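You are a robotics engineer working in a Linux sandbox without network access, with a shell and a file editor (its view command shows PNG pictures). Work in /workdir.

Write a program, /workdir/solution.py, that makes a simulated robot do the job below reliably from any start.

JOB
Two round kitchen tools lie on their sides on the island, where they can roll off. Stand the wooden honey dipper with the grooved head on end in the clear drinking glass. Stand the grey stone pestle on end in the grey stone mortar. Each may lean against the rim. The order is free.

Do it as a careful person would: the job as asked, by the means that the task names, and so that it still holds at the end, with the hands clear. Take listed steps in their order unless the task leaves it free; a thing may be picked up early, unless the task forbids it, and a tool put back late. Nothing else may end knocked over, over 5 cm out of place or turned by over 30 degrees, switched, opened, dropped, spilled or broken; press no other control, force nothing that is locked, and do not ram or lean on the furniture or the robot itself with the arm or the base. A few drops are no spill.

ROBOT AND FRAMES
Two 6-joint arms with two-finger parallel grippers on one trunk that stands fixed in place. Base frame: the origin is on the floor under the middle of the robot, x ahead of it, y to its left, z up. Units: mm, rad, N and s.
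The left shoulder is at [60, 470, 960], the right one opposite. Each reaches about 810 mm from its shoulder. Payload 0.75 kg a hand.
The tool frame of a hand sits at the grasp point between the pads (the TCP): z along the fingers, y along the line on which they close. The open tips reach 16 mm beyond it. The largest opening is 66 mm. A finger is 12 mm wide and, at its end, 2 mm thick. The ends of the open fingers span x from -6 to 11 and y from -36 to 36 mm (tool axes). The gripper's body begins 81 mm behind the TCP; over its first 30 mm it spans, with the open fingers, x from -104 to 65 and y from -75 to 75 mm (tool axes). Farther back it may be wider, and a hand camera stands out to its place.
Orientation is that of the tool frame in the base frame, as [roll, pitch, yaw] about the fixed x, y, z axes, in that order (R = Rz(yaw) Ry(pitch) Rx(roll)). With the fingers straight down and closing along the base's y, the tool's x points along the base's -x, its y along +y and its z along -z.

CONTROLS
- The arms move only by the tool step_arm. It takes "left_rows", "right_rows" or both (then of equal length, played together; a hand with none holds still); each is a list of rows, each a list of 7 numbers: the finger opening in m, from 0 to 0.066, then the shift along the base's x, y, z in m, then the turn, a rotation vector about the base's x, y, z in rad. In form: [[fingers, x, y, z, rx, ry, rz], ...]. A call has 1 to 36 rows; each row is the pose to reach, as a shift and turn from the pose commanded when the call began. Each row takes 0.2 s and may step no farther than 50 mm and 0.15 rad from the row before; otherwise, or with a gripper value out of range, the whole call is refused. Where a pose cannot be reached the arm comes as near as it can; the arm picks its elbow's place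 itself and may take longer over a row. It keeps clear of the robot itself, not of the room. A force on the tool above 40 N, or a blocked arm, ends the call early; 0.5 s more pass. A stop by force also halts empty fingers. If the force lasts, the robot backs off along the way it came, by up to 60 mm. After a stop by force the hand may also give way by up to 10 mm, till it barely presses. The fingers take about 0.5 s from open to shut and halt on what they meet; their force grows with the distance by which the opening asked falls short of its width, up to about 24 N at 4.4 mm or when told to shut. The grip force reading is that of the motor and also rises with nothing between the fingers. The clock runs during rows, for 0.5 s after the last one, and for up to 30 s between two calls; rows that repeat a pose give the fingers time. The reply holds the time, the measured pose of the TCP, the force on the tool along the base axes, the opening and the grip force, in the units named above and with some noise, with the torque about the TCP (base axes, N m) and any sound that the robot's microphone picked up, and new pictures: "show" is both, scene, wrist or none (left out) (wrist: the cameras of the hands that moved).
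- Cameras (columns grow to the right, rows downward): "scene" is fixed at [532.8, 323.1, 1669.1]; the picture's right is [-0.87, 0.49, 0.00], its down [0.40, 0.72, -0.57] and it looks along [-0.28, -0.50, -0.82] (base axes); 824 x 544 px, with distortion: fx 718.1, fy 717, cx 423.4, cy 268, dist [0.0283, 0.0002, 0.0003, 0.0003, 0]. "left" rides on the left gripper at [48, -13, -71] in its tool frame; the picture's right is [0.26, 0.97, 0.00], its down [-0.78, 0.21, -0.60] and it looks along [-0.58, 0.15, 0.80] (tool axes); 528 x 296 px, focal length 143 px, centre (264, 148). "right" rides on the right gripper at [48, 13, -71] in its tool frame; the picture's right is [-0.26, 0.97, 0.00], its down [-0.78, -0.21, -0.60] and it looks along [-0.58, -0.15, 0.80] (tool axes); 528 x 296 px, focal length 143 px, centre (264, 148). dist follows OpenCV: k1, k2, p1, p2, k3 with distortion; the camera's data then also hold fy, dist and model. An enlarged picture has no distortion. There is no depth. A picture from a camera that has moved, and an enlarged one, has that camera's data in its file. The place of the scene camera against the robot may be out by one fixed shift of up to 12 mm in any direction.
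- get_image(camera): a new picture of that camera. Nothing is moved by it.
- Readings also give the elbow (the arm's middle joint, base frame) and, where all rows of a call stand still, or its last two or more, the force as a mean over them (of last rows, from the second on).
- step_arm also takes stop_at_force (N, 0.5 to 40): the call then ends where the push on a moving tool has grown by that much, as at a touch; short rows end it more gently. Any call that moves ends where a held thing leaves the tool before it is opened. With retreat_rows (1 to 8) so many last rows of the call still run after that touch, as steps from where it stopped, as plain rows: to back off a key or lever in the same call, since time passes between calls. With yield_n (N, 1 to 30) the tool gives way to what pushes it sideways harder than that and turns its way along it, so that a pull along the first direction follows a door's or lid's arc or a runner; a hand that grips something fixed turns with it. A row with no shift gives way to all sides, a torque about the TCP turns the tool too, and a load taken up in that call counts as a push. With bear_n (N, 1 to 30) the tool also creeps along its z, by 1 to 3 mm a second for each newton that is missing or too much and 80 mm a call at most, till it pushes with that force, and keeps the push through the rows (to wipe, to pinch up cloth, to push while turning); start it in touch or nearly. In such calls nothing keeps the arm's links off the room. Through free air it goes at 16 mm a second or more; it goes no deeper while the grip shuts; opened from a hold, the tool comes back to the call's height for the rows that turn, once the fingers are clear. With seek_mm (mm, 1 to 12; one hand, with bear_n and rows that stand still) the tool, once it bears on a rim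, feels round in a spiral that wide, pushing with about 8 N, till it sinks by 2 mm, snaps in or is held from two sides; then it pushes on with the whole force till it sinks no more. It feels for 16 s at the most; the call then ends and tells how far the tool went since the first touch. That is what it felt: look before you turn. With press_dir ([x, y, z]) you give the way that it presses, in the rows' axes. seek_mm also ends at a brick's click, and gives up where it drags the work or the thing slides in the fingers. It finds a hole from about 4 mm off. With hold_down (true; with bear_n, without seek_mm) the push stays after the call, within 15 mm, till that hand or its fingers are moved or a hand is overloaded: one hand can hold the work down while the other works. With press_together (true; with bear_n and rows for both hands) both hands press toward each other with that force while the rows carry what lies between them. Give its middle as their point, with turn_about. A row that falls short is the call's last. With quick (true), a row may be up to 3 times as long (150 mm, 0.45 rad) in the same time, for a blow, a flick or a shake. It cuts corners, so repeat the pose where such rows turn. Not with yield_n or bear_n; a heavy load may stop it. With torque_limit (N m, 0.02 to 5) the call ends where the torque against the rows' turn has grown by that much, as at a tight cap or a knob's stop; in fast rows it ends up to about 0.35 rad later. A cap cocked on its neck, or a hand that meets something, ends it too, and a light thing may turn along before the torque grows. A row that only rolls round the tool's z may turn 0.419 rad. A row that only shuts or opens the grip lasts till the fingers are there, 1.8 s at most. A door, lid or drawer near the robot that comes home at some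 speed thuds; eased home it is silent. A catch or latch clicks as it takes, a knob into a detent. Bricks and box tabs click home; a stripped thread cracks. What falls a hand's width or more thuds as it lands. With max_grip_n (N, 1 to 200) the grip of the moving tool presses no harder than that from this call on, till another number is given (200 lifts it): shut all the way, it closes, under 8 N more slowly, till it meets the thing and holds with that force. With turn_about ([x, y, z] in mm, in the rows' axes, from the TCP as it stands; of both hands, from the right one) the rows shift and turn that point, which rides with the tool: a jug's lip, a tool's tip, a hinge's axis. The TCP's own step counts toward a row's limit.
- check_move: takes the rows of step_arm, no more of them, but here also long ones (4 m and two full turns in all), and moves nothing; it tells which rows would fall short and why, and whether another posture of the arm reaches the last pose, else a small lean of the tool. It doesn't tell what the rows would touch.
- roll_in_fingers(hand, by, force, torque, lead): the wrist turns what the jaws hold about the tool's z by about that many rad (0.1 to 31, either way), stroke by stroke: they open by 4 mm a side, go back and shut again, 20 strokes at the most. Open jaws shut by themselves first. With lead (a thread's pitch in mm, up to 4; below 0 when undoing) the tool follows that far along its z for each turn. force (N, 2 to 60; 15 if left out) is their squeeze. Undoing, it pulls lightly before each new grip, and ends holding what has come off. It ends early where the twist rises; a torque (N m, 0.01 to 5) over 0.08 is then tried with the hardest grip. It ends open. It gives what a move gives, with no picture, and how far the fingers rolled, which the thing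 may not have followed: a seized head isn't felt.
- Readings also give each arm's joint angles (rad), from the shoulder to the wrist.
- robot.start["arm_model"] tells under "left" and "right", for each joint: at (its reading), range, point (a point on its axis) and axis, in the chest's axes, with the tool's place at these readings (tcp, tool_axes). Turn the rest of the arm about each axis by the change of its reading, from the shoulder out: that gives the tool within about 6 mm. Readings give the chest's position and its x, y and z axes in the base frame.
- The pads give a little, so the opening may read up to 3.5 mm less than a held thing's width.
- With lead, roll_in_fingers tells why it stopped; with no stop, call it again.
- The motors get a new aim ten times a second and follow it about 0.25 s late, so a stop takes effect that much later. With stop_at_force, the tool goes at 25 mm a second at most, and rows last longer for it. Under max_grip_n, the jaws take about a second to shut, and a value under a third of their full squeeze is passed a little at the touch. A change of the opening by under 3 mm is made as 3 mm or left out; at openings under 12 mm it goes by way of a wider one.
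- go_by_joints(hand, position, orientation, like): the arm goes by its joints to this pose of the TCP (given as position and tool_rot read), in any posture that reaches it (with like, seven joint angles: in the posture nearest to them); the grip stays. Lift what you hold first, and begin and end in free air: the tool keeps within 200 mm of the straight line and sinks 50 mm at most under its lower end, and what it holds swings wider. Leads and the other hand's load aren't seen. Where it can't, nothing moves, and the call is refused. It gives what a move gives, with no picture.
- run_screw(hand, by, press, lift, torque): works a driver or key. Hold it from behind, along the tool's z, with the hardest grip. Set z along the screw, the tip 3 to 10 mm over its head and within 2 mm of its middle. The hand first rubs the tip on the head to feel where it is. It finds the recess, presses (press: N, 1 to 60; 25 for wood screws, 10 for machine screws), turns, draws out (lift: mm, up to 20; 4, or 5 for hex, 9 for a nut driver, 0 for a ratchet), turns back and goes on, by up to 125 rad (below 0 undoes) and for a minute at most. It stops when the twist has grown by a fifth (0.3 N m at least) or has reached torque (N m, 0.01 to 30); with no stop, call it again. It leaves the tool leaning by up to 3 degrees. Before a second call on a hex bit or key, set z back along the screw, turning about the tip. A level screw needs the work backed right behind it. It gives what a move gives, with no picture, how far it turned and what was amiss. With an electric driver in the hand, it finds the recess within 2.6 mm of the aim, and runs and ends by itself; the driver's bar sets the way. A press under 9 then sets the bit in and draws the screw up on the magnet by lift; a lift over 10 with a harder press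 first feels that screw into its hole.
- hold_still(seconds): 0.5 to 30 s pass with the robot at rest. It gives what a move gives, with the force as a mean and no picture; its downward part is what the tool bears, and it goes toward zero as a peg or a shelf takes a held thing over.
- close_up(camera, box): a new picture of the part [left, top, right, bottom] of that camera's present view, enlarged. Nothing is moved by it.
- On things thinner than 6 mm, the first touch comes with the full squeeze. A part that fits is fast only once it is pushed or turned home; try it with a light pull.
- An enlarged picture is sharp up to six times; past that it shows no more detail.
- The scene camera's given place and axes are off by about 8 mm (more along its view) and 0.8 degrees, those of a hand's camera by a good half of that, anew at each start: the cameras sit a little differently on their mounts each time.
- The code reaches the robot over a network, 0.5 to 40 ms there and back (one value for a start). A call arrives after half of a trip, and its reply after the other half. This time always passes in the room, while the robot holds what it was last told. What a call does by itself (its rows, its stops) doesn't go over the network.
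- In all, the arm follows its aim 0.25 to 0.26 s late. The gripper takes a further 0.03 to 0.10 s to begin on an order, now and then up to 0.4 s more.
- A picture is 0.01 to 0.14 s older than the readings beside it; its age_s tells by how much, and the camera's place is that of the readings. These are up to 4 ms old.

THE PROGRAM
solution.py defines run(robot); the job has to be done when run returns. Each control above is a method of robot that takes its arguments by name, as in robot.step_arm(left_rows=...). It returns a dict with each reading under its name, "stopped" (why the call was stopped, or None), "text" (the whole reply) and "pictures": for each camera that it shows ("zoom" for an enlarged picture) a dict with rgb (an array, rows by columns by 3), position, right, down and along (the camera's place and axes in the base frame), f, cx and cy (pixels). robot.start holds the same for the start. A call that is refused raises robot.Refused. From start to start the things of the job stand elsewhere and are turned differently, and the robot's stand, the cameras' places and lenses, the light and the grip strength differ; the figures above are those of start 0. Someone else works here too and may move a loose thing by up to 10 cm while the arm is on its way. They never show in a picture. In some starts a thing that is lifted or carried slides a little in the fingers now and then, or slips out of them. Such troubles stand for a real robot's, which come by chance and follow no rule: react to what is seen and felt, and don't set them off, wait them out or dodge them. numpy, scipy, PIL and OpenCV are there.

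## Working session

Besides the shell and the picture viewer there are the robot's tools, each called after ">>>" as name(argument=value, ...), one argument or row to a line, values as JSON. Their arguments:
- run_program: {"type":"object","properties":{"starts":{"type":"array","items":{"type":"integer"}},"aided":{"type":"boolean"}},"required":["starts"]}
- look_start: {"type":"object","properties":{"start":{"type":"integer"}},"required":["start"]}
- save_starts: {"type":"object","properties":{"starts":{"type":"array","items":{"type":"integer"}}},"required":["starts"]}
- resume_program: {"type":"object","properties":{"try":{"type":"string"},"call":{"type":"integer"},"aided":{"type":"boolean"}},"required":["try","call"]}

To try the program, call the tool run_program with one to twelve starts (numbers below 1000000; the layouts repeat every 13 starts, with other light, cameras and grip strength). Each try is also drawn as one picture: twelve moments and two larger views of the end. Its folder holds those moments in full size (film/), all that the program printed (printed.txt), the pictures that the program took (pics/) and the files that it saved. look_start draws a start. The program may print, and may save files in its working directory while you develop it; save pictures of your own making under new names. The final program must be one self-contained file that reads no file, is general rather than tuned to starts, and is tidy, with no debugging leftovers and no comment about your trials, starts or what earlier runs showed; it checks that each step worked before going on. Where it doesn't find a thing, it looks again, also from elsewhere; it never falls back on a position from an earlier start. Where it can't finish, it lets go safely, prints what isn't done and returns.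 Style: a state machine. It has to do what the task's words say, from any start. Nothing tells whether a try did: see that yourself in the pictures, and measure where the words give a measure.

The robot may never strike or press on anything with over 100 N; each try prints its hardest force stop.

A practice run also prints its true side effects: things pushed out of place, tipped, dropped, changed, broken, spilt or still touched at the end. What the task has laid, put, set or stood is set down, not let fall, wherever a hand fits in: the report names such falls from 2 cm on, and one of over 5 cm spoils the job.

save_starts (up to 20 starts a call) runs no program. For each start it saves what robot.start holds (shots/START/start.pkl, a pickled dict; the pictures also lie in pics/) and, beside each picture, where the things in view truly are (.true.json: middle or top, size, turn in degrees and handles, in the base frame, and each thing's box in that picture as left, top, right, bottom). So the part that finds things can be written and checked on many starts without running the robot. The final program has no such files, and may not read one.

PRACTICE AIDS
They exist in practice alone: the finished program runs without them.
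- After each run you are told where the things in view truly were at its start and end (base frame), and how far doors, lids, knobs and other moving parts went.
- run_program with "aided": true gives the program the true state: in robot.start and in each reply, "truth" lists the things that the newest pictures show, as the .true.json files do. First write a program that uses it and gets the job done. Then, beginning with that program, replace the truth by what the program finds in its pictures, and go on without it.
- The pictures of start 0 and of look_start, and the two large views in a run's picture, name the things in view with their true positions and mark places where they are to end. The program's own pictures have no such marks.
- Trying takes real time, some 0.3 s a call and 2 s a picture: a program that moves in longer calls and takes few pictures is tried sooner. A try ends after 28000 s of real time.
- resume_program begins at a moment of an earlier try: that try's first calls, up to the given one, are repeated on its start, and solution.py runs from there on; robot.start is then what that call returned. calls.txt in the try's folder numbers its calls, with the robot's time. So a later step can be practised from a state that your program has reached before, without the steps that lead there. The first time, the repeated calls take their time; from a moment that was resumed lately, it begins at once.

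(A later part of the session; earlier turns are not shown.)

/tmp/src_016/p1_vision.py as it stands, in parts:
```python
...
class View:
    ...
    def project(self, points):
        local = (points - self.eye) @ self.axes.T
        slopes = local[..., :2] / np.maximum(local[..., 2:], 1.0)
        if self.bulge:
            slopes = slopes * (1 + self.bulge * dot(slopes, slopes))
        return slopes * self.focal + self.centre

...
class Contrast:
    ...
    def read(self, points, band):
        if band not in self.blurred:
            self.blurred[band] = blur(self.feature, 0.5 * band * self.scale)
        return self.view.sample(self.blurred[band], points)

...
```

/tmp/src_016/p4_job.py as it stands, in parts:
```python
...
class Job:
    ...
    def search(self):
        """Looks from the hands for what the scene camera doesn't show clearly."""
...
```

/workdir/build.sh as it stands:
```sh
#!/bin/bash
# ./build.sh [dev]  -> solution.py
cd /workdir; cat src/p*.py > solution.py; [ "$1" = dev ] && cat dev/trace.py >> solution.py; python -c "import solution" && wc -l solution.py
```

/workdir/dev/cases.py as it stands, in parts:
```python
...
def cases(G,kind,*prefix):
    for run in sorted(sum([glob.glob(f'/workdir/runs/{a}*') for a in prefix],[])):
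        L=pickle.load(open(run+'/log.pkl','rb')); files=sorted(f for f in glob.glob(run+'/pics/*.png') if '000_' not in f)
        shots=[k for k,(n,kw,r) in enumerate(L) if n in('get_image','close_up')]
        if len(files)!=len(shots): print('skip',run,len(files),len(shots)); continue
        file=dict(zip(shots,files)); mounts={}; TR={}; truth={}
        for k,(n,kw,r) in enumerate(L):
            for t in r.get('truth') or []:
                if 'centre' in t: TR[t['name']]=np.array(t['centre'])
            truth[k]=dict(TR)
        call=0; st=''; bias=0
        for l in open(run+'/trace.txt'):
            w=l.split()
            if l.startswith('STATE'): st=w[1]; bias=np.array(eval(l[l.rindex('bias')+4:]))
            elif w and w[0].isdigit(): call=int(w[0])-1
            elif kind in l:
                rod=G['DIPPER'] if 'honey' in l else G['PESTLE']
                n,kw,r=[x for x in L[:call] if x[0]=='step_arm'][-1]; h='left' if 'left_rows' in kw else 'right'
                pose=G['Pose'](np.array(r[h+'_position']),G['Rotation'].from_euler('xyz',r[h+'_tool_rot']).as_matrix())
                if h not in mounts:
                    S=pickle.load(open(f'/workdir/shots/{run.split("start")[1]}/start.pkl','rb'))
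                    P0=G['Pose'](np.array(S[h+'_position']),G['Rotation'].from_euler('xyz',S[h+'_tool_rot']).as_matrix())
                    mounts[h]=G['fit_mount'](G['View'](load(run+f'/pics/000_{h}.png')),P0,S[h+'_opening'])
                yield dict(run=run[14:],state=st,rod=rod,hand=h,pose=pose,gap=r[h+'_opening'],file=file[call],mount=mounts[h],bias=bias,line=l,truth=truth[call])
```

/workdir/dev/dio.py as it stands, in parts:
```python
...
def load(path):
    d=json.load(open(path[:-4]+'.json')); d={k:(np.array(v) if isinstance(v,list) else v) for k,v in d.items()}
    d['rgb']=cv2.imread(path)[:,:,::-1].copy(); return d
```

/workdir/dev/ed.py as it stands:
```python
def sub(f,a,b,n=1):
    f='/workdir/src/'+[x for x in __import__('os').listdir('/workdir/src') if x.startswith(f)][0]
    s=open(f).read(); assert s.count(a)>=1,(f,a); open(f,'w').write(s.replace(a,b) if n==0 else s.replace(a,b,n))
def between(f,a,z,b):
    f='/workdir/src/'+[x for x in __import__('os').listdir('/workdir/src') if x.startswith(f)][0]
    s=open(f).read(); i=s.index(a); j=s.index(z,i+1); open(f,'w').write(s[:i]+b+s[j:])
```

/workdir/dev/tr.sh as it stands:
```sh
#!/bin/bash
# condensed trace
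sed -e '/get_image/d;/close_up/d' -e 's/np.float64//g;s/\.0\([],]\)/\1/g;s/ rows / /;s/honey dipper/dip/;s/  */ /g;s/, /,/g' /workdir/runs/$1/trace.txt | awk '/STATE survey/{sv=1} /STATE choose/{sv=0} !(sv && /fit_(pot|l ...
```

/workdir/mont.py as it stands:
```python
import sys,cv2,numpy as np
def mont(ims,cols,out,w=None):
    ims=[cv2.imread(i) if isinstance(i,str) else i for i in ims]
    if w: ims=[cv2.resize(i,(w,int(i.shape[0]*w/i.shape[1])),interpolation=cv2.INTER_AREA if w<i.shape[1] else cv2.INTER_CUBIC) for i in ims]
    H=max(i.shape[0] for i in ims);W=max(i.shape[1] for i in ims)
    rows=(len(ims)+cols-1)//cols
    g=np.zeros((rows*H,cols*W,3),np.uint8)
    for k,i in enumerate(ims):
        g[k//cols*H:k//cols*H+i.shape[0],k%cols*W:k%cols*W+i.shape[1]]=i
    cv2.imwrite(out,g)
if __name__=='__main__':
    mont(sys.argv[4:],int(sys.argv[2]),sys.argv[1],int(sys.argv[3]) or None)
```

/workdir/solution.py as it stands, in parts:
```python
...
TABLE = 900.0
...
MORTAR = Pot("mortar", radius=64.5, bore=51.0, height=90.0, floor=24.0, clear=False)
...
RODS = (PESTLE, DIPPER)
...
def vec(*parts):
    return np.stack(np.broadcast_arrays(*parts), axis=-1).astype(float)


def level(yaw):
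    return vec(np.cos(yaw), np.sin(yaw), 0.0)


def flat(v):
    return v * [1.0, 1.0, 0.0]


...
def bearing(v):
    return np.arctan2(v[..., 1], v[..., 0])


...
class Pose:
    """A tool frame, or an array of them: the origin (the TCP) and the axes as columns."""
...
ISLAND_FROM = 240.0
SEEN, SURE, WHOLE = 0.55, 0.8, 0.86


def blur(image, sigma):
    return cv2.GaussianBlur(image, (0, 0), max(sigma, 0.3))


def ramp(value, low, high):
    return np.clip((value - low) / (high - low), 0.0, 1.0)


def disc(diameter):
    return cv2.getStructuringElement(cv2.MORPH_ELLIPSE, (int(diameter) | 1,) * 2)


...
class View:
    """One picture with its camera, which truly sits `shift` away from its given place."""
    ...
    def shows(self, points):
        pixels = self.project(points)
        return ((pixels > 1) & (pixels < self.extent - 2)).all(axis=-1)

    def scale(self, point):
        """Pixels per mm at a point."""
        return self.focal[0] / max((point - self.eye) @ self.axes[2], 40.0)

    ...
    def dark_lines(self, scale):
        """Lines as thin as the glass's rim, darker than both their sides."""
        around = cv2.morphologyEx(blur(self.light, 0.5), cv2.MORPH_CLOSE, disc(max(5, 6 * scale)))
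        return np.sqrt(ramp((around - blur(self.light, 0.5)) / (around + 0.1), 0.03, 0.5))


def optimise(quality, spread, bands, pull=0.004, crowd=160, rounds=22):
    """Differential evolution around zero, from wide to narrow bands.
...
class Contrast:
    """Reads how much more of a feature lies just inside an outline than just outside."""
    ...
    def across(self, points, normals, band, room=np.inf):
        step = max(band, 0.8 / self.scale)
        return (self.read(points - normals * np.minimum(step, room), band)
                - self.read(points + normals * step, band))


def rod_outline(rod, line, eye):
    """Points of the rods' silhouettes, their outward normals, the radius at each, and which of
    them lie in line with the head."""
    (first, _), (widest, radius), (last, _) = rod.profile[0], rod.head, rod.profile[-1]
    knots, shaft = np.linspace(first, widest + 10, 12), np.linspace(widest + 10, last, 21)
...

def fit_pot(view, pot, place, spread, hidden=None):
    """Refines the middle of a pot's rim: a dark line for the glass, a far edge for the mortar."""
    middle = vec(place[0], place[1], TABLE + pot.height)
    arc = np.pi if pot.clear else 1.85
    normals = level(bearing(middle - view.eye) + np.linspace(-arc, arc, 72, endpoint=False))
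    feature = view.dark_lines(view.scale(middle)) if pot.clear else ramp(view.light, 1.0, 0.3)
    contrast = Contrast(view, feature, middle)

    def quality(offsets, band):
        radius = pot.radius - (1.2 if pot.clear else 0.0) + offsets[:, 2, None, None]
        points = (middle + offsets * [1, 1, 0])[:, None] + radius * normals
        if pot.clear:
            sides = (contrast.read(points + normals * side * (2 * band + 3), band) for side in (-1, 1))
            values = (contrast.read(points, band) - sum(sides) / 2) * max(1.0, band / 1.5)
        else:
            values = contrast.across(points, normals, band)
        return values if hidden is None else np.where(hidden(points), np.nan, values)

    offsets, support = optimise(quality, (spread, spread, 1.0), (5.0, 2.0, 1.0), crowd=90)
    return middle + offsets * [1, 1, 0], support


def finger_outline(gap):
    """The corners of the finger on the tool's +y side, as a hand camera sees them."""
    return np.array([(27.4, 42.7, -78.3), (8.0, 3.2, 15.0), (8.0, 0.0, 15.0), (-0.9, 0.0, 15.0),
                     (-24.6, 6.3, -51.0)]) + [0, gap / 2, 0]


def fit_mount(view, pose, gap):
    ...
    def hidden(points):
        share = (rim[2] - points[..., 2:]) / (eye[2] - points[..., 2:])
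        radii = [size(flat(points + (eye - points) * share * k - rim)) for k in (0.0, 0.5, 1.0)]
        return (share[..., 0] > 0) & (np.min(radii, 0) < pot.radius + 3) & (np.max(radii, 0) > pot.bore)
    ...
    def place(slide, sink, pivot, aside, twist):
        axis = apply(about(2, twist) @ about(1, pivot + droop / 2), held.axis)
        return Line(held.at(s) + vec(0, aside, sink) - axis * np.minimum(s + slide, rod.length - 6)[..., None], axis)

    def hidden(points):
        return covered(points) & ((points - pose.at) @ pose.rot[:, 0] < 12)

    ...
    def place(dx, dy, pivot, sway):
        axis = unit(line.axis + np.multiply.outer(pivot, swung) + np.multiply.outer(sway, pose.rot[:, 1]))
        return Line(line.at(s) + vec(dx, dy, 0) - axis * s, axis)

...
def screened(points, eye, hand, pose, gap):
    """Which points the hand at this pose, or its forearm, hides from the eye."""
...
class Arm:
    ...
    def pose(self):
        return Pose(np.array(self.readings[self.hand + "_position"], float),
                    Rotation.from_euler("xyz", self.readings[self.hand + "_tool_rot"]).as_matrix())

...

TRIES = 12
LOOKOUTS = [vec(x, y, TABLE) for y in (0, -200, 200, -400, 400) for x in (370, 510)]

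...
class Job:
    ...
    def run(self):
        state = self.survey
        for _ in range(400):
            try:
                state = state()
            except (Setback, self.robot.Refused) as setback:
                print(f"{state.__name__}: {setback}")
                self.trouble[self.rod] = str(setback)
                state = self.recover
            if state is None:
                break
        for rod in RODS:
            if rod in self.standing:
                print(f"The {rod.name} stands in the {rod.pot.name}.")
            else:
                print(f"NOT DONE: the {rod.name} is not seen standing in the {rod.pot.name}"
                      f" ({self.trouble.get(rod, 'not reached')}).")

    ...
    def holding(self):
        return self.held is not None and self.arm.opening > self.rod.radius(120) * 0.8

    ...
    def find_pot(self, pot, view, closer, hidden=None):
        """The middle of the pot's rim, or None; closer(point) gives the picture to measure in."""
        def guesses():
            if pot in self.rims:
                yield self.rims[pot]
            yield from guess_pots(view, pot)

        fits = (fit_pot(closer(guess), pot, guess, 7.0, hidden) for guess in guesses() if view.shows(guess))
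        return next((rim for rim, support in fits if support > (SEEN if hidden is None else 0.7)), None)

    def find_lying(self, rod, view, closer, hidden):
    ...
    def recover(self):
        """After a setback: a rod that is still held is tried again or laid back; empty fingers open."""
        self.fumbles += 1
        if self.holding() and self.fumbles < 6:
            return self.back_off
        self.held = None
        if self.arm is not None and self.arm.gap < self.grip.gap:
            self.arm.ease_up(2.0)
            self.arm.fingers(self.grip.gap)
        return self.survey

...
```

```bash
cd /workdir && cat dev/fault.py; grep -n "STATE search" -B12 -A8 runs/017_start65/trace.txt | cut -c1-150 | head -50
```

```text
_run0=run
def run(robot):
    d=[t for t in robot.start['truth'] if t['name']=='honey dipper'][0]; x=round(d['centre'][0]) ,round(d['yaw'])
    if x[1]==-57:   # finger past the edge
        object.__setattr__(DIPPER,'gaps',(48.,48.,48.)); r0=Grip.rate
        Grip.rate=lambda s,rod,line,room: r0(s,rod,line,replace(room,edge=0))
    elif x[1] in(94,-65):   # pot believed elsewhere
        l0=Job.lift; done=set()
        def lift(self):
            r=l0(self)
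            if self.rod not in done: done.add(self.rod); self.rims[self.rod.pot]=self.rims[self.rod.pot]+(vec(-55,50,0) if x[1]==94 else vec(-30,-75,0))
            return r
        lift.__name__='lift'; Job.lift=lift
    else:   # scene camera misses things
        f0=Job.find_pot; g0=Job.find_lying
        def fp(self,pot,view,closer,hidden=None):
            if not self.taken and view.rgb.shape[1]>600 and pot is (GLASS if x[1]==-82 else MORTAR): return None
            return f0(self,pot,view,closer,hidden)
        def fl(self,rod,view,closer,hidden):
            if view.rgb.shape[1]>600 and rod not in self.taken and x[1]==75: return None,SEEN
            return g0(self,rod,view,closer,hidden)
        Job.find_pot=fp; Job.find_lying=fl
    _run0(robot)
32-    17 close_up {'camera': 'scene', 'box': [0, 347, 196, 544]}
33-  fit 10 fit_pot mortar [280.0, -480.0, 990.0] sup 0.1 err [-255.0, -266.0]
34-    18 close_up {'camera': 'scene', 'box': [653, 242, 824, 413]}
35-  fit 11 fit_pot mortar [720.0, 308.0, 990.0] sup 0.25 err [185.0, 522.0]
36-    19 close_up {'camera': 'scene', 'box': [455, 254, 629, 429]}
37-  fit 12 fit_pot glass [527.0, 44.0, 992.0] sup 0.95 err [-2.0, 10.0]
38-    20 close_up {'camera': 'scene', 'box': [188, 364, 365, 541]}
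39-  fit 13 fit_lying pestle [398.0, -278.0, 917.0] yaw 50 lean 93  sup 0.95 err [2.0, 7.0, -1.0]
40-  fit 14 fit_lying pestle [398.0, -280.0, 917.0] yaw -133 lean 93  sup 0.72 err [2.0, 5.0, -1.0]
41-    21 close_up {'camera': 'scene', 'box': [370, 221, 516, 367]}
42-  fit 15 fit_lying honey dipper [344.0, 41.0, 908.0] yaw 95 lean 94  sup 0.95 err [-2.0, 8.0, -4.0]
43-  fit 16 fit_lying honey dipper [344.0, 37.0, 908.0] yaw -81 lean 94  sup 0.51 err [-2.0, 4.0, -4.0]
44:STATE search pestle  bias [-0.0, 12.0, 0.0]
45-    22 t 48.6 l 36 rows [66.0, 94.0, -344.0, -94.0] -> [367.5, 111.4, 1081.7] F [-12.0, 13.8, -7.5] op 65.9  
46-    23 t 51.7 l 13 rows [66.0, -38.0, -82.0, -34.0] -> [331.5, 29.5, 1047.1] F [-10.6, 17.5, -7.0] op 65.9  
47-    24 get_image {'camera': 'left'}
48-  fit 17 fit_pot mortar [252.0, -194.0, 990.0] sup 0.33 err [-283.0, 20.0]
49-  fit 18 fit_pot mortar [257.0, -112.0, 990.0] sup 0.08 err [-278.0, 102.0]
50-  fit 19 fit_pot mortar [263.0, 165.0, 990.0] sup 0.0 err [-272.0, 379.0]
51-    25 t 59.8 l 36 rows [66.0, -13.0, 376.0, 125.0] -> [324.4, 400.3, 1171.7] F [13.3, -4.4, 10.5] op 65.9  
52-    26 t 62.9 l 13 rows [66.0, -47.0, 46.0, 3.0] -> [277.1, 448.4, 1176.9] F [11.9, -1.5, 11.2] op 65.9  
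```

```bash
cd /workdir && head -43 runs/017_start65/trace.txt | cut -c1-140; ls runs/017_start65 runs/017_start65/pics | head -40; dev/tr.sh 017_start68 130 | sed -n 90,104p
```

```text
STATE survey None  bias [0.0, 0.0, 0.0]
    1 t 5.4 l 24 rows [66.0, -4.0, 378.0, 63.0] -> [281.5, 451.9, 1177.7] F [12.1, -2.7, 8.6] op 65.9  
    2 t 9.1 r 16 rows [66.0, -12.0, -244.0, 61.0] -> [281.0, -450.8, 1174.5] F [9.6, 1.7, 7.6] op 65.9  
    3 get_image {'camera': 'scene'}
    4 close_up {'camera': 'scene', 'box': [291, 342, 492, 544]}
  fit 0 fit_pot mortar [540.0, -219.0, 990.0] sup 0.74 err [5.0, -5.0]
    5 close_up {'camera': 'scene', 'box': [455, 255, 630, 429]}
  fit 1 fit_pot glass [527.0, 31.0, 992.0] sup 0.95 err [-2.0, -3.0]
    6 close_up {'camera': 'scene', 'box': [229, 332, 399, 503]}
  fit 2 fit_lying pestle [391.0, -229.0, 917.0] yaw 57 lean 93  sup 0.95 err [0.0, -4.0, -2.0]
  fit 3 fit_lying pestle [392.0, -230.0, 917.0] yaw -125 lean 93  sup 0.76 err [1.0, -5.0, -2.0]
    7 close_up {'camera': 'scene', 'box': [371, 221, 516, 366]}
  fit 4 fit_lying honey dipper [344.0, 29.0, 908.0] yaw 95 lean 94  sup 0.95 err [-2.0, -4.0, -4.0]
  fit 5 fit_lying honey dipper [344.0, 24.0, 908.0] yaw -81 lean 94  sup 0.51 err [-2.0, -9.0, -4.0]
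STATE choose None  bias [0.0, 0.0, 0.0]
STATE approach pestle Grip(hand='right', side=1, s=100.0, tilt=0.34, gap=66.0, roll=np.float64(0.0), skew=np.float64(0.0), draw=np.float64(0
    8 t 23.2 r 33 rows [66.0, 96.0, 201.0, -167.0] -> [371.8, -252.7, 1011.2] F [1.6, -1.4, 5.7] op 65.9  
    9 get_image {'camera': 'right'}
  fit 6 fit_lying pestle [392.0, -217.0, 917.0] yaw 54 lean 93  sup 0.94 err [1.0, 8.0, -2.0]
STATE aim pestle  bias [-0.0, 12.0, 0.0]
    10 t 25.3 r 6 rows [66.0, 4.0, 13.0, -60.0] -> [375.8, -240.3, 950.7] F [0.9, 0.7, 6.0] op 65.9  
    11 get_image {'camera': 'right'}
  fit 7 fit_lying pestle [395.0, -282.0, 917.0] yaw 46 lean 93  sup 0.94 err [-1.0, 3.0, -1.0]
STATE survey pestle  bias [-0.0, 12.0, 0.0]
    12 t 27.3 r 6 rows [66.0, -1.0, -0.0, 90.0] -> [375.1, -239.6, 1025.2] F [2.2, 0.6, -8.0] op 65.9  
    13 t 34.6 r 34 rows [66.0, -95.0, -212.0, 145.0] -> [284.2, -448.9, 1178.1] F [3.4, 2.1, -5.6] op 65.9  
    14 get_image {'camera': 'scene'}
    15 close_up {'camera': 'scene', 'box': [289, 342, 490, 544]}
  fit 8 fit_pot mortar [548.0, -197.0, 990.0] sup 0.45 err [13.0, 17.0]
    16 close_up {'camera': 'scene', 'box': [290, 342, 491, 544]}
  fit 9 fit_pot mortar [548.0, -197.0, 990.0] sup 0.45 err [13.0, 17.0]
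    17 close_up {'camera': 'scene', 'box': [0, 347, 196, 544]}
  fit 10 fit_pot mortar [280.0, -480.0, 990.0] sup 0.1 err [-255.0, -266.0]
    18 close_up {'camera': 'scene', 'box': [653, 242, 824, 413]}
  fit 11 fit_pot mortar [720.0, 308.0, 990.0] sup 0.25 err [185.0, 522.0]
    19 close_up {'camera': 'scene', 'box': [455, 254, 629, 429]}
  fit 12 fit_pot glass [527.0, 44.0, 992.0] sup 0.95 err [-2.0, 10.0]
    20 close_up {'camera': 'scene', 'box': [188, 364, 365, 541]}
  fit 13 fit_lying pestle [398.0, -278.0, 917.0] yaw 50 lean 93  sup 0.95 err [2.0, 7.0, -1.0]
  fit 14 fit_lying pestle [398.0, -280.0, 917.0] yaw -133 lean 93  sup 0.72 err [2.0, 5.0, -1.0]
    21 close_up {'camera': 'scene', 'box': [370, 221, 516, 367]}
  fit 15 fit_lying honey dipper [344.0, 41.0, 908.0] yaw 95 lean 94  sup 0.95 err [-2.0, 8.0, -4.0]
  fit 16 fit_lying honey dipper [344.0, 37.0, 908.0] yaw -81 lean 94  sup 0.51 err [-2.0, 4.0, -4.0]
runs/017_start65:
calls.txt
film
film.png
fit000_pot.jpg
fit001_pot.jpg
fit002_lying.jpg
fit003_lying.jpg
fit004_lying.jpg
fit005_lying.jpg
fit006_lying.jpg
fit007_lying.jpg
fit008_pot.jpg
fit009_pot.jpg
fit010_pot.jpg
fit011_pot.jpg
fit012_pot.jpg
fit013_lying.jpg
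fit014_lying.jpg
fit015_lying.jpg
fit016_lying.jpg
fit017_pot.jpg
fit018_pot.jpg
fit019_pot.jpg
fit020_pot.jpg
fit021_pot.jpg
fit022_pot.jpg
fit023_pot.jpg
fit024_pot.jpg
fit025_pot.jpg
fit026_pot.jpg
fit027_lying.jpg
fit028_lying.jpg
fit029_lying.jpg
fit030_held.jpg
fit031_held.jpg
fit032_pot.jpg
fit033_pot.jpg
fit034_pot.jpg
fit035_hanging.jpg
 67 t 147.6 r 2 [44,0,0,0] -> [467,-184,1035.2] F [-1.5,-0.7,2.6] op 44.4 
 68 t 149.9 r 9 [44,-58,-19,60] -> [413.7,-198.5,1090.1] F [9.7,9.1,0.7] op 44.4 
STATE survey pestle bias [0,0,0]
 69 t 155.7 r 26 [66,-126,-252,74] -> [283.9,-454.7,1174.1] F [-7.5,0.2,-11.9] op 66.0 
 fit 27 fit_standing pestle [493,-168,984] yaw 9 lean 47 sup 0.94 err [-5,7,4]
STATE search pestle bias [0,0,0]
 74 t 162.8 r 28 [66,207,211,-144] -> [489.7,-244.1,1027.1] F [-5.3,-3.7,0.1] op 66.0 
 76 t 172.9 r 28 [66,-217,-208,148] -> [277.9,-448.3,1177.5] F [10.6,2.1,8.6] op 66.0 
 77 t 180.7 l 36 [66,92,-349,-99] -> [365.1,102.1,1076.5] F [-10,14,-7.7] op 66.0 
 78 t 183.6 l 12 [66,-33,-74,-32] -> [331.7,28.2,1044.9] F [-9.6,17.3,-7.9] op 66.0 
 fit 34 fit_lying dip [385,-10,908] yaw 76 lean 94 sup 0.95 err [-5,13,-4]
 80 t 194.3 l 36 [66,-17,383,128] -> [320.5,405.6,1173.7] F [9.9,-3.2,7.5] op 66.0 
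 81 t 197.2 l 12 [66,-43,41,2] -> [276.8,449.8,1180.4] F [7.1,0.6,4.8] op 66.0 
STATE choose pestle bias [0,0,0]
STATE approach dip Grip(hand='right',side=1,s=122,tilt=0.34,gap=32,roll=(0.0),skew=(0.0),draw=(0.0)) bias [0,0,0]
```

```bash
cd /workdir && R=runs/017_start65; python mont.py m.png 3 500 $R/fit000_pot.jpg $R/fit008_pot.jpg $R/fit009_pot.jpg; ls $R/pics | head -20; cat dev/dio.py
```

```text
000_left.json
000_left.png
000_right.json
000_right.png
000_scene.json
000_scene.png
004_scene.json
004_scene.png
005_zoom.json
005_zoom.png
006_zoom.json
006_zoom.png
007_zoom.json
007_zoom.png
008_zoom.json
008_zoom.png
012_right.json
012_right.png
014_right.json
014_right.png
import json,cv2,numpy as np,pickle
def load(path):
    d=json.load(open(path[:-4]+'.json')); d={k:(np.array(v) if isinstance(v,list) else v) for k,v in d.items()}
    d['rgb']=cv2.imread(path)[:,:,::-1].copy(); return d
```

View /workdir/m.png

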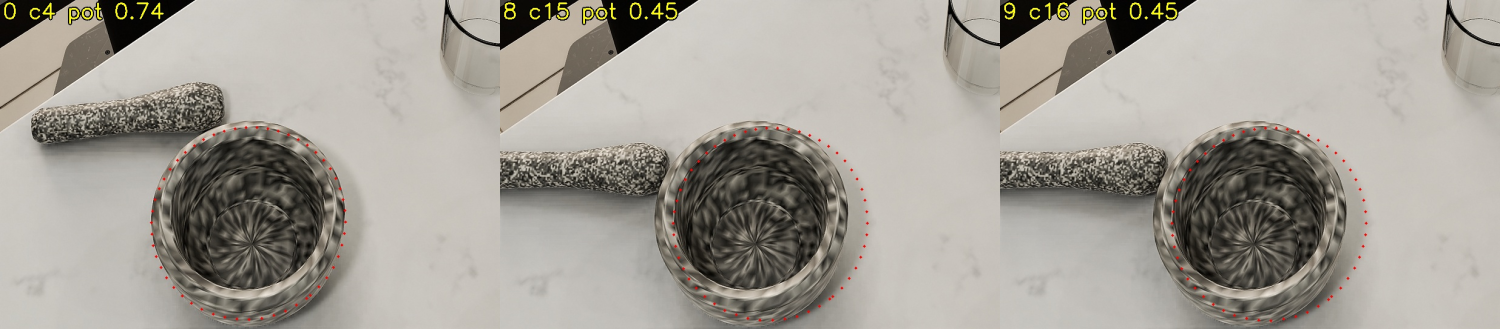

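```bash
cd /workdir && cat dev/trace.py | head -60; cat > t21.py <<'EOF'
import glob,re,pickle,sys,numpy as np,cv2
sys.path.insert(0,'dev')
from dio import load
# collect (run, pic, kind, truth rim) for every mortar fit
out=[]
for run in sorted(glob.glob('runs/01[1-7]_*')):
    try: T=open(run+'/trace.txt').read().split('\n')
    except: continue
    st='';last=None
    for l in T:
        w=l.split()
        if l.startswith('STATE'): st=w[1]
        elif len(w)>1 and w[1] in('close_up','get_image'): last=(int(w[0]),'zoom' if w[1]=='close_up' else w[3].strip("'}"))
        elif 'fit_pot mortar' in l:
            m=re.search(r'mortar (\[.*?\]) sup (\S+) err (\[.*\])',l)
            if not m: continue
            p=np.array(eval(m[1])); e=np.array(eval(m[3]))
            if np.linalg.norm(e)<40: out.append(dict(run=run,pic=f'{run}/pics/{last[0]+1:03d}_{last[1]}.png',state=st,fit=p,err=e,sup=float(m[2])))
import os
out=[o for o in out if os.path.exists(o['pic'])]
pickle.dump(out,open('dev/mortars.pkl','wb'))
from collections import Counter
print(len(out),Counter(o['state'] for o in out))
for s in('survey','line_up','lower'):
    print(s,np.percentile([o['sup'] for o in out if o['state']==s],[0,5,25,50,75]))
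EOF
python t21.py
```

```text
# ======== dev tracing (not part of the final program)
import pickle as _pk, time as _tm, traceback as _tb
_LOG=[]; _TR={}; _J=[None]; _N=[0]
def _say(*a):
    t=' '.join(str(np.round(x,2).tolist()) if isinstance(x,(np.ndarray,np.floating,float)) else str(x) for x in a)
    open('trace.txt','a').write(t+'\n')
class _Spy:
    def __init__(s,r): s._r=r; s.start=r.start; s.Refused=r.Refused
    def __getattr__(s,n):
        def f(**kw):
            r=getattr(s._r,n)(**kw); _N[0]+=1
            for t in r.get('truth') or []:
                if 'centre' in t: _TR[t['name']]=t
            _LOG.append((n,kw,{k:v for k,v in r.items() if k not in('pictures','text')}))
            if n=='step_arm':
                h='left' if 'left_rows' in kw else 'right'; rows=kw[h+'_rows']
                _say('   ',_N[0],'t',r['time_s'],h[0],len(rows),'rows',np.round(np.array(rows[-1][:4])*1000,0),'->',r[h+'_position'],'F',r[h+'_force'],'op',r[h+'_opening'],(r['stopped'] or '')[-45:],'SHORT '+r['text'][:300].replace('\n',' ') if 'short' in r['text'] else '',*[k for k in kw if 'rows' not in k])
            elif r.get('pictures'): _say('   ',_N[0],n,kw)
            return r
        return f
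_K=[0]
def _draw(view,pts,name,sup):
    im=np.ascontiguousarray(view.rgb.astype(np.uint8)[:,:,::-1])
    for u in view.project(pts).reshape(-1,2):
        if np.abs(u).max()<5000: cv2.circle(im,tuple(u.round().astype(int).tolist()),1 if im.shape[1]<600 else 2,(0,0,255),-1)
    t=f'{_K[0]} c{_N[0]} {name} {sup:.2f}'; k=im.shape[1]/700; cv2.putText(im,t,(4,int(26*k)),0,k,(0,0,0),5); cv2.putText(im,t,(4,int(26*k)),0,k,(0,255,255),2)
    cv2.imwrite(f'fit{_K[0]:03d}_{name}.jpg',im); _K[0]+=1
def _wrapfit(name):
    f=globals()[name]
    def g(view,thing,*a,**k):
        r,sup=f(view,thing,*a,**k)
        if isinstance(thing,Pot):
            _draw(view,r+thing.radius*level(np.arange(0,6.3,.12)),name[4:],sup); t=_TR.get('tumbler' if thing.clear else 'mortar')
            _say('  fit',_K[0]-1,name,thing.name,r.round(),'sup',sup,'err',(r-t['centre'])[:2].round() if t else '')
        else:
            line=a[0].carrying(r) if name in('fit_held','fit_hanging') else r; t=_TR.get(thing.name)
            _draw(view,rod_outline(thing,Line(line.tip[None],line.axis[None]),view.eye)[0],name[4:],sup)
            x=('s %.0f z0 %.0f tilt %.0f'%((PAD-r.tip)@r.axis,r.at((PAD-r.tip)@r.axis)[2],np.degrees(np.arcsin(-r.axis[2])))) if name in('fit_held','fit_hanging') else ''
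            if name=='fit_lying' and a[1][0]==4.0: _say('  lateral',(r.at(_J[0].grip.s)-a[0].at(_J[0].grip.s))@unit(np.cross(UP,a[0].axis)),'hand',(_J[0].grip.pose(thing,a[0]).at-_J[0].arm.pose.at)@unit(np.cross(UP,a[0].axis)),'sup',sup)
            if name=='fit_hanging': _say('  hangoff',(a[0].carrying(r).at((PAD-a[1].tip)@a[1].axis)-a[0].carrying(a[1]).at((PAD-a[1].tip)@a[1].axis)).round(),size(np.cross(PAD-r.tip,r.axis)).round())
            _say('  fit',_K[0]-1,name,thing.name,thing.middle(line).round(),'yaw %.0f lean %.0f'%(np.degrees(bearing(-line.axis)),np.degrees(np.arccos(line.axis[2]))),x,'sup',sup,'err',(thing.middle(line)-t['centre']).round() if t else '')
        return r,sup
    globals()[name]=g
for _n in('fit_pot','fit_lying','fit_held','fit_hanging','fit_standing'): _wrapfit(_n)
def _wrapstate(name):
    f=getattr(Job,name)
    def g(self):
        _say('STATE',name,self.rod and self.rod.name,self.grip if name=='approach' else '','bias',self.scene.bias.round())
        try:
            h=self.hanging; r=f(self)
            if name=='sound': _say('  sounded',(self.arm.pose.rot@(self.hanging.tip-h.tip)).round())
            if name=='straddle': _say('  felt',self.felt)
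            return r
        except Exception as e: _say('  !!',repr(e)); raise
    g.__name__=name; setattr(Job,name,g)
for _n in[n for n in 'survey search choose approach aim straddle sound grasp lift set_down carry line_up lower release recover lay_down back_off'.split() if hasattr(Job,n)]: _wrapstate(_n)
_dsc=Arm.descend
def _descend(self,goal,step):
72 Counter({'survey': 63, 'lower': 6, 'line_up': 2, 'search': 1})
survey [0.66  0.741 0.79  0.89  0.94 ]
line_up [0.78   0.7825 0.7925 0.805  0.8175]
lower [0.68   0.71   0.8075 0.85   0.8775]
```

```bash
cd /workdir && cat > t21.py <<'EOF'
import glob,re,pickle,sys,os,numpy as np,cv2
out=[]
for run in sorted(glob.glob('runs/01[1-7]_*')):
    try: T=open(run+'/trace.txt').read().split('\n')
    except: continue
    pics=[p for p in sorted(glob.glob(run+'/pics/*.png'),key=lambda p:int(os.path.basename(p).split('_')[0])) if not os.path.basename(p).startswith('000')]
    n=sum(1 for l in T if len(l.split())>1 and l.split()[1] in('close_up','get_image'))
    if n!=len(pics): print(run,n,len(pics)); 
    st='';k=-1;bias=None
    for l in T:
        w=l.split()
        if l.startswith('STATE'):
            st=w[1]; m=re.search(r'bias (\[.*\])',l); bias=np.array(eval(m[1])) if m else None
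        elif len(w)>1 and w[1] in('close_up','get_image'): k+=1
        elif 'fit_pot mortar' in l and k<len(pics):
            m=re.search(r'mortar (\[.*?\]) sup (\S+) err (\[.*\])',l)
            if not m or bias is None: continue
            p=np.array(eval(m[1])); e=np.array(eval(m[3]))
            if np.linalg.norm(e)<40: out.append(dict(run=run,pic=pics[k],state=st,fit=p,err=e,sup=float(m[2]),bias=bias))
pickle.dump(out,open('dev/mortars.pkl','wb'))
from collections import Counter
print(len(out),Counter((o['state'],o['pic'].split('_')[-1]) for o in out))
for s in('survey','line_up','lower'):
    print(s,np.percentile([o['sup'] for o in out if o['state']==s],[0,5,25,50,75]))
seen=set(); L=[]
for o in sorted(out,key=lambda o:o['sup']):
    s=o['run'].split('start')[1]
    if o['state']=='survey' and s not in seen: seen.add(s); L.append(o['pic'])
print(len(L)); open('/tmp/L.txt','w').write(' '.join(L[:24]))
EOF
python t21.py; python mont.py m.png 8 220 $(cat /tmp/L.txt)
```

```text
350 Counter({('survey', 'zoom.png'): 221, ('line_up', 'zoom.png'): 73, ('lower', 'zoom.png'): 51, ('search', 'right.png'): 3, ('search', 'left.png'): 2})
survey [0.45 0.74 0.79 0.86 0.93]
line_up [0.61  0.666 0.76  0.79  0.83 ]
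lower [0.31  0.525 0.76  0.82  0.87 ]
29
```

View /workdir/m.png

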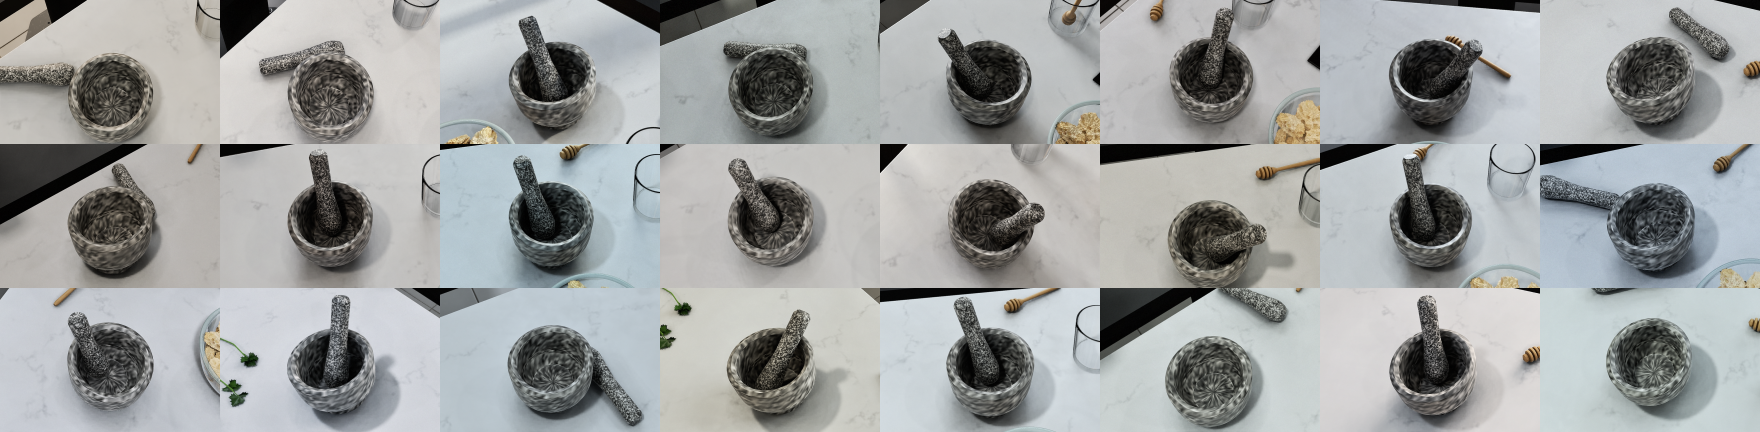

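```bash
cd /workdir && cat > t22.py <<'EOF'
import sys,pickle,numpy as np,cv2
sys.path.insert(0,'dev')
from dio import load
from solution import *
import solution as S
from multiprocessing import Pool
O=[o for o in pickle.load(open('dev/mortars.pkl','rb')) if o['state'] in('survey','search')]
def fit(view,place,spread,mode):
    pot=MORTAR
    middle = vec(place[0], place[1], TABLE + pot.height)
    normals = level(bearing(middle - view.eye) + np.linspace(-1.85, 1.85, 72, endpoint=False))
    ring = level(np.linspace(0,2*np.pi,36,endpoint=False))
    sc=view.scale(middle)
    light=view.light
    if mode[0]: light=cv2.morphologyEx(blur(light,0.5*sc),cv2.MORPH_OPEN,disc(mode[0]*sc))
    contrast = Contrast(view, ramp(light, mode[1], 0.3), middle)
    inner = Contrast(view, ramp(view.light,0.9,0.1), middle)
    def quality(offsets, band):
        c=(middle + offsets * [1, 1, 0])[:, None]
        v=contrast.across(c+(pot.radius+offsets[:, 2, None, None])*normals, normals, band)
        if mode[2]: v=np.hstack([v,inner.across(c+pot.bore*ring,ring,band)])
        return v
    offsets, support = optimise(quality, (spread, spread, 1.0), (5.0, 2.0, 1.0), crowd=90)
    return middle + offsets * [1, 1, 0], support
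MODES=[(0,1.0,0),(9,1.0,0),(9,0.85,0),(14,0.85,0),(0,1.0,1),(9,0.9,1)]
def job(k):
    o=O[k]; v=View(load(o['pic'])); rng=np.random.default_rng(k)
    g=o['fit']-o['bias']; g=g+np.r_[rng.normal(size=2)*5,0]
    return [(lambda r:(*r[0][:2],r[1]))(fit(v,g,7.0,m)) for m in MODES]
if __name__=='__main__':
    R=np.array(Pool(4).map(job,range(len(O))))
    pickle.dump(R,open('/tmp/R.pkl','wb'))
    runs=np.array([o['run'].split('start')[1]+o['state'] for o in O])
    ref=np.array([np.median(R[runs==r][:,:,:2].reshape(-1,2),0) for r in runs])
    for j,m in enumerate(MODES):
        d=R[:,j,:2]-ref; e=np.linalg.norm(d,axis=1)
        print(m,'mean',d.mean(0).round(1),'err',np.percentile(e,[50,90,97,100]).round(1),'sup',np.percentile(R[:,j,2],[0,3,10,50]).round(2),[runs[i][:4] for i in np.argsort(-e)[:4]])
EOF
nproc; time python t22.py
```

```text
2
(0, 1.0, 0) mean [ 0.4 -0.2] err [ 0.3  3.9  5.1 28.9] sup [0.41 0.66 0.75 0.86] ['65se', '68se', '65su', '13su']
(9, 1.0, 0) mean [ 0.1 -0.1] err [ 0.2  0.7  3.8 29. ] sup [0.49 0.67 0.77 0.87] ['65se', '68se', '13su', '68se']
(9, 0.85, 0) mean [ 0.4 -0.1] err [ 0.3  0.8  4.6 25.2] sup [0.4  0.7  0.76 0.86] ['65se', '68se', '68se', '13su']
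(14, 0.85, 0) mean [ 0.4 -0.1] err [ 0.3  0.8  4.5 18.8] sup [0.39 0.69 0.78 0.86] ['65se', '68se', '68se', '13su']
(0, 1.0, 1) mean [-0.3 -0. ] err [ 0.3  3.7  4.9 31.2] sup [0.35 0.62 0.66 0.8 ] ['65se', '68se', '13su', '68se']
(9, 0.9, 1) mean [-0.3 -0. ] err [ 0.2  3.   3.7 23.5] sup [0.39 0.6  0.71 0.81] ['65se', '68se', '68se', '65se']
real	0m56.788s
user	1m46.638s
sys	0m5.444s
```

```bash
cd /workdir && cat > t23.py <<'EOF'
from t22 import *
R=pickle.load(open('/tmp/R.pkl','rb'))
idx=[k for k,o in enumerate(O) if o['state']=='search']
spread=np.ptp(R[:,:,:2],axis=1).max(1); seen=set()
for k in np.argsort(-spread):
    s=O[k]['run'].split('start')[1]
    if k not in idx and s not in seen and len(idx)<10: seen.add(s); idx.append(k)
ims=[]
for k in idx:
    o=O[k]; v=View(load(o['pic'])); im=np.ascontiguousarray(v.rgb.astype(np.uint8)[:,:,::-1])
    c=v.project(vec(*R[k,3,:2],990)); h=int(95*v.scale(vec(*R[k,3,:2],990)))+10
    M=np.array([[180/h,0,180-c[0]*180/h],[0,180/h,180-c[1]*180/h]]); im=cv2.warpAffine(im,M,(360,360))
    for j,col in((0,(0,0,255)),(3,(0,255,0)),(5,(255,80,0))):
        for u in v.project(vec(*R[k,j,:2],990)+64.5*level(np.arange(0,6.3,.15)+j*.01)):
            u=M@[*u,1]
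            if abs(u).max()<999: cv2.circle(im,tuple(u.round().astype(int).tolist()),1,col,-1)
    cv2.putText(im,o['run'][5:]+' '+str(R[k,[0,3,5],2].round(2)),(3,14),0,.45,(0,255,255),1)
    ims.append(im)
cv2.imwrite('m.png',np.vstack([np.hstack(ims[:5]),np.hstack(ims[5:10])]))
EOF
python t23.py
```

```text
(no output)
```

View /workdir/m.png

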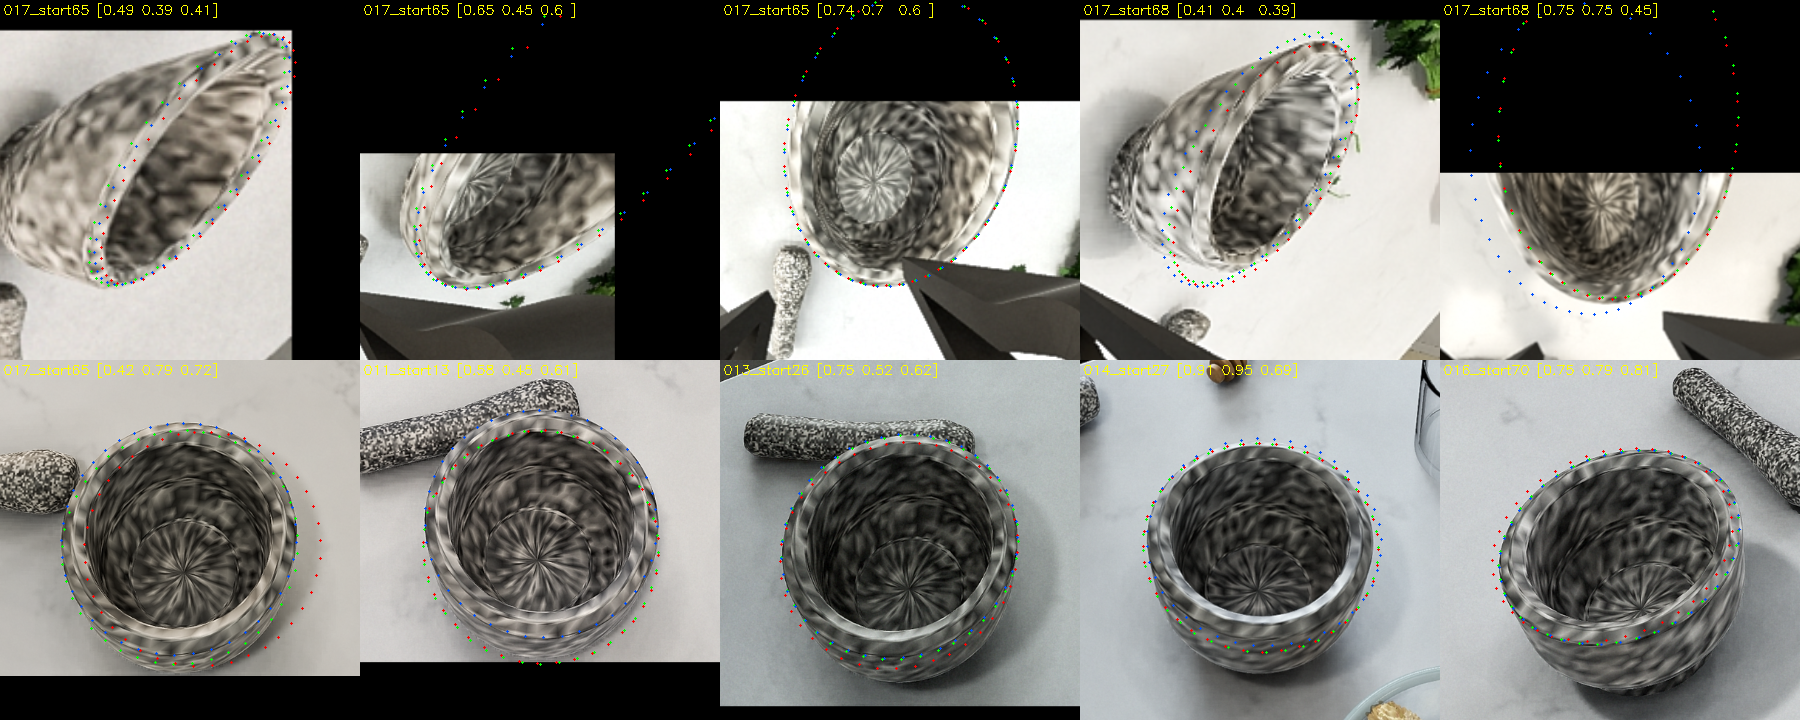

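```bash
cd /workdir && cat > /tmp/e.py <<'EOF'
import sys; sys.path.insert(0,'dev')
from ed import *
between('p1','def fit_pot(','def finger_outline(','''def fit_pot(view, pot, place, spread, hidden=None):
    """Refines the middle of a pot's rim.

    The glass's rim is a dark line; the mortar's shows against the island on its far side and
    against its own dark bowl all round."""
    middle = vec(place[0], place[1], TABLE + pot.height)
    scale, around = view.scale(middle), level(np.linspace(-np.pi, np.pi, 72, endpoint=False))
    if pot.clear:
        edges = [(Contrast(view, view.dark_lines(scale), middle).ridge, pot.radius - 1.2, around)]
    else:
        unmottled = cv2.morphologyEx(blur(view.light, 0.5 * scale), cv2.MORPH_OPEN, disc(9 * scale))
        far = level(bearing(middle - view.eye) + np.linspace(-1.85, 1.85, 72))
        edges = [(Contrast(view, ramp(unmottled, 0.9, 0.3), middle).across, pot.radius, far),
                 (Contrast(view, ramp(view.light, 0.9, 0.1), middle).across, pot.bore, around[::2])]

    def quality(offsets, band):
        parts = []
        for measure, radius, normals in edges:
            points = (middle + flat(offsets))[:, None] + (radius + offsets[:, 2, None, None]) * normals
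            values = measure(points, normals, band)
            parts.append(values if hidden is None else np.where(hidden(points), np.nan, values))
        return np.hstack(parts)

    offsets, support = optimise(quality, (spread, spread, 1.0), (5.0, 2.0, 1.0), crowd=90)
    return middle + flat(offsets), support


''')
sub('p1','''                - self.read(points + normals * step, band))
''','''                - self.read(points + normals * step, band))

    def ridge(self, points, normals, band):
        """The same for a thin line against both its sides."""
        sides = (self.read(points + normals * side * (2 * band + 3), band) for side in (-1, 1))
        return (self.read(points, band) - sum(sides) / 2) * max(1.0, band / 1.5)
''')
EOF
cat dev/ed.py; python /tmp/e.py && ./build.sh && grep -n "def finger_outline" -B4 -A2 solution.py
cat > t24.py <<'EOF'
import sys,pickle,numpy as np,cv2,glob,re,os
sys.path.insert(0,'dev')
from dio import load
from solution import *
from multiprocessing import Pool
O=pickle.load(open('dev/mortars.pkl','rb'))
def job(k):
    o=O[k]; v=View(load(o['pic']),o['bias']); rng=np.random.default_rng(k); hid=None
    if o['state'] in('line_up','lower'):
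        L=pickle.load(open(o['run']+'/log.pkl','rb')); pics=[p for p in sorted(glob.glob(o['run']+'/pics/*.png'),key=lambda p:int(os.path.basename(p).split('_')[0])) if not os.path.basename(p).startswith('000')]
        j=[i for i,l in enumerate(L) if l[0] in('get_image','close_up')][pics.index(o['pic'])]
        l=[l for l in L[:j] if l[0]=='step_arm'][-1]; h='left' if 'left_rows' in l[1] else 'right'
        pose=Pose(np.array(l[2][h+'_position'],float),Rotation.from_euler('xyz',l[2][h+'_tool_rot']).as_matrix())
        hid=lambda p: screened(p,v.eye,h,pose,26)
    r,s=fit_pot(v,MORTAR,o['fit']+np.r_[rng.normal(size=2)*4,0],7.0 if hid is None else 5.0,hid)
    return (*(r-o['bias'])[:2],s,*(o['fit']-o['bias'])[:2],o['sup'])
if __name__=='__main__':
    R=np.array(Pool(2).map(job,range(len(O))))
    runs=np.array([o['run'] for o in O]); st=np.array([o['state'] for o in O])
    for name,c in(('new',0),('old',3)):
        ref=np.array([np.median(R[(runs==r)&(st=='survey')][:,c:c+2],0) for r in runs]); e=np.linalg.norm(R[:,c:c+2]-ref,axis=1)
        for s in('survey','line_up','lower'):
            m=st==s; print(name,s,'err',np.percentile(e[m],[50,90,97,100]).round(1),'sup',np.percentile(R[m,c+2],[0,3,10,50]).round(2),'accepted worst',e[m&(R[:,c+2]>.55)].max().round(1))
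EOF
time python t24.py
grep -h "fit_pot glass" runs/01[4-7]*/trace.txt | python -c "
import sys,re,numpy as np
A=[(float(m[1]),np.hypot(*eval(m[2]))) for l in sys.stdin for m in [re.search(r'sup (\S+) err (\[.*\])',l)] if m]
A=np.array(A); print('glass right',np.percentile(A[A[:,1]<30,0],[0,2,10,50]),'wrong',np.sort(A[A[:,1]>=30,0])[-6:])"
```

```text
def sub(f,a,b,n=1):
    f='/workdir/src/'+[x for x in __import__('os').listdir('/workdir/src') if x.startswith(f)][0]
    s=open(f).read(); assert s.count(a)>=1,(f,a); open(f,'w').write(s.replace(a,b) if n==0 else s.replace(a,b,n))
def between(f,a,z,b):
    f='/workdir/src/'+[x for x in __import__('os').listdir('/workdir/src') if x.startswith(f)][0]
    s=open(f).read(); i=s.index(a); j=s.index(z,i+1); open(f,'w').write(s[:i]+b+s[j:])
1449 solution.py
407-    offsets, support = optimise(quality, (spread, spread, 1.0), (5.0, 2.0, 1.0), crowd=90)
408-    return middle + flat(offsets), support
409-
410-
411:def finger_outline(gap):
412-    """The corners of the finger on the tool's +y side, as a hand camera sees them."""
413-    return np.array([(27.4, 42.7, -78.3), (8.0, 3.2, 15.0), (8.0, 0.0, 15.0), (-0.9, 0.0, 15.0),
new survey err [0.1 0.3 0.5 2.4] sup [0.61 0.69 0.72 0.81] accepted worst 2.4
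new line_up err [ 0.3  2.4  2.7 15.2] sup [0.5  0.6  0.64 0.71] accepted worst 2.8
new lower err [ 0.2  1.8  2.7 29. ] sup [0.24 0.54 0.67 0.75] accepted worst 2.7
old survey err [ 0.   1.1  4.  13.5] sup [0.45 0.69 0.77 0.86] accepted worst 13.5
old line_up err [ 1.   2.5  4.  13.5] sup [0.61 0.63 0.7  0.79] accepted worst 13.5
old lower err [ 1.   4.1 16.  22.6] sup [0.31 0.39 0.68 0.82] accepted worst 7.6
glass right [0.81  0.89  0.917 0.95 ] wrong [0.23 0.25 0.25 0.29 0.3  0.36]
real	0m40.639s
user	1m9.960s
sys	0m3.654s
```

```bash
cd /workdir && cat > /tmp/e.py <<'EOF'
import sys; sys.path.insert(0,'dev')
from ed import *
sub('p4','''        fits = (fit_pot(closer(guess), pot, guess, 7.0, hidden) for guess in guesses() if view.shows(guess))
        return next((rim for rim, support in fits if support > (SEEN if hidden is None else 0.7)), None)
''','''        needed = SEEN if hidden is None else PARTLY_SEEN
        fits = (fit_pot(closer(guess), pot, guess, 7.0, hidden) for guess in guesses() if view.shows(guess))
        return next((rim for rim, support in fits if support > needed), None)
''')
sub('p1','SEEN, SURE, WHOLE = 0.55, 0.8, 0.86\n','''# Shares of an outline that a picture has to bear out.
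SEEN, PARTLY_SEEN, SURE, WHOLE = 0.55, 0.62, 0.8, 0.86
''')
sub('p4','''        for _ in range(400):
            try:
                state = state()
            except (Setback, self.robot.Refused) as setback:
                print(f"{state.__name__}: {setback}")
                self.trouble[self.rod] = str(setback)
                state = self.recover
            if state is None:
                break
        for rod in RODS:
''','''        while state is not None and self.fumbles < MOST_FUMBLES:
            try:
                state = state()
            except (Setback, self.robot.Refused) as setback:
                print(f"{state.__name__}: {setback}")
                self.trouble[self.rod] = str(setback)
                self.fumbles += 1
                state = self.recover
        self.report()

    def report(self):
        for rod in RODS:
''')
sub('p4','''        self.fumbles += 1
        if self.holding() and''','''        if self.holding() and''')
sub('p4','TRIES = 12\n','TRIES, MOST_FUMBLES = 12, 40\n')
EOF
python /tmp/e.py && ./build.sh; python -m pyflakes solution.py 2>&1 | head; awk 'length>110{print FILENAME":"FNR": "length}' src/*.py
python - <<'EOF'
import ast,re
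s=open('/workdir/solution.py').read(); t=ast.parse(s)
names=set()
for n in ast.walk(t):
    if isinstance(n,(ast.FunctionDef,ast.ClassDef)): names.add(n.name)
    elif isinstance(n,ast.Name) and isinstance(n.ctx,ast.Store): names.add(n.id)
    elif isinstance(n,ast.Attribute) and isinstance(n.ctx,ast.Store): names.add(n.attr)
    elif isinstance(n,ast.alias): names.add(n.asname or n.name)
    elif isinstance(n,ast.arg): names.add(n.arg)
print([n for n in names if len(re.findall(r'\b'+n+r'\b',s))<2])
EOF
```

```text
1452 solution.py
python3.13: No module named pyflakes
src/p1_vision.py:288: 117
src/p2_plan.py:281: 112
src/p2_plan.py:282: 113
src/p3_robot.py:128: 112
src/p4_job.py:172: 118
src/p4_job.py:232: 112
['__getitem__']
```

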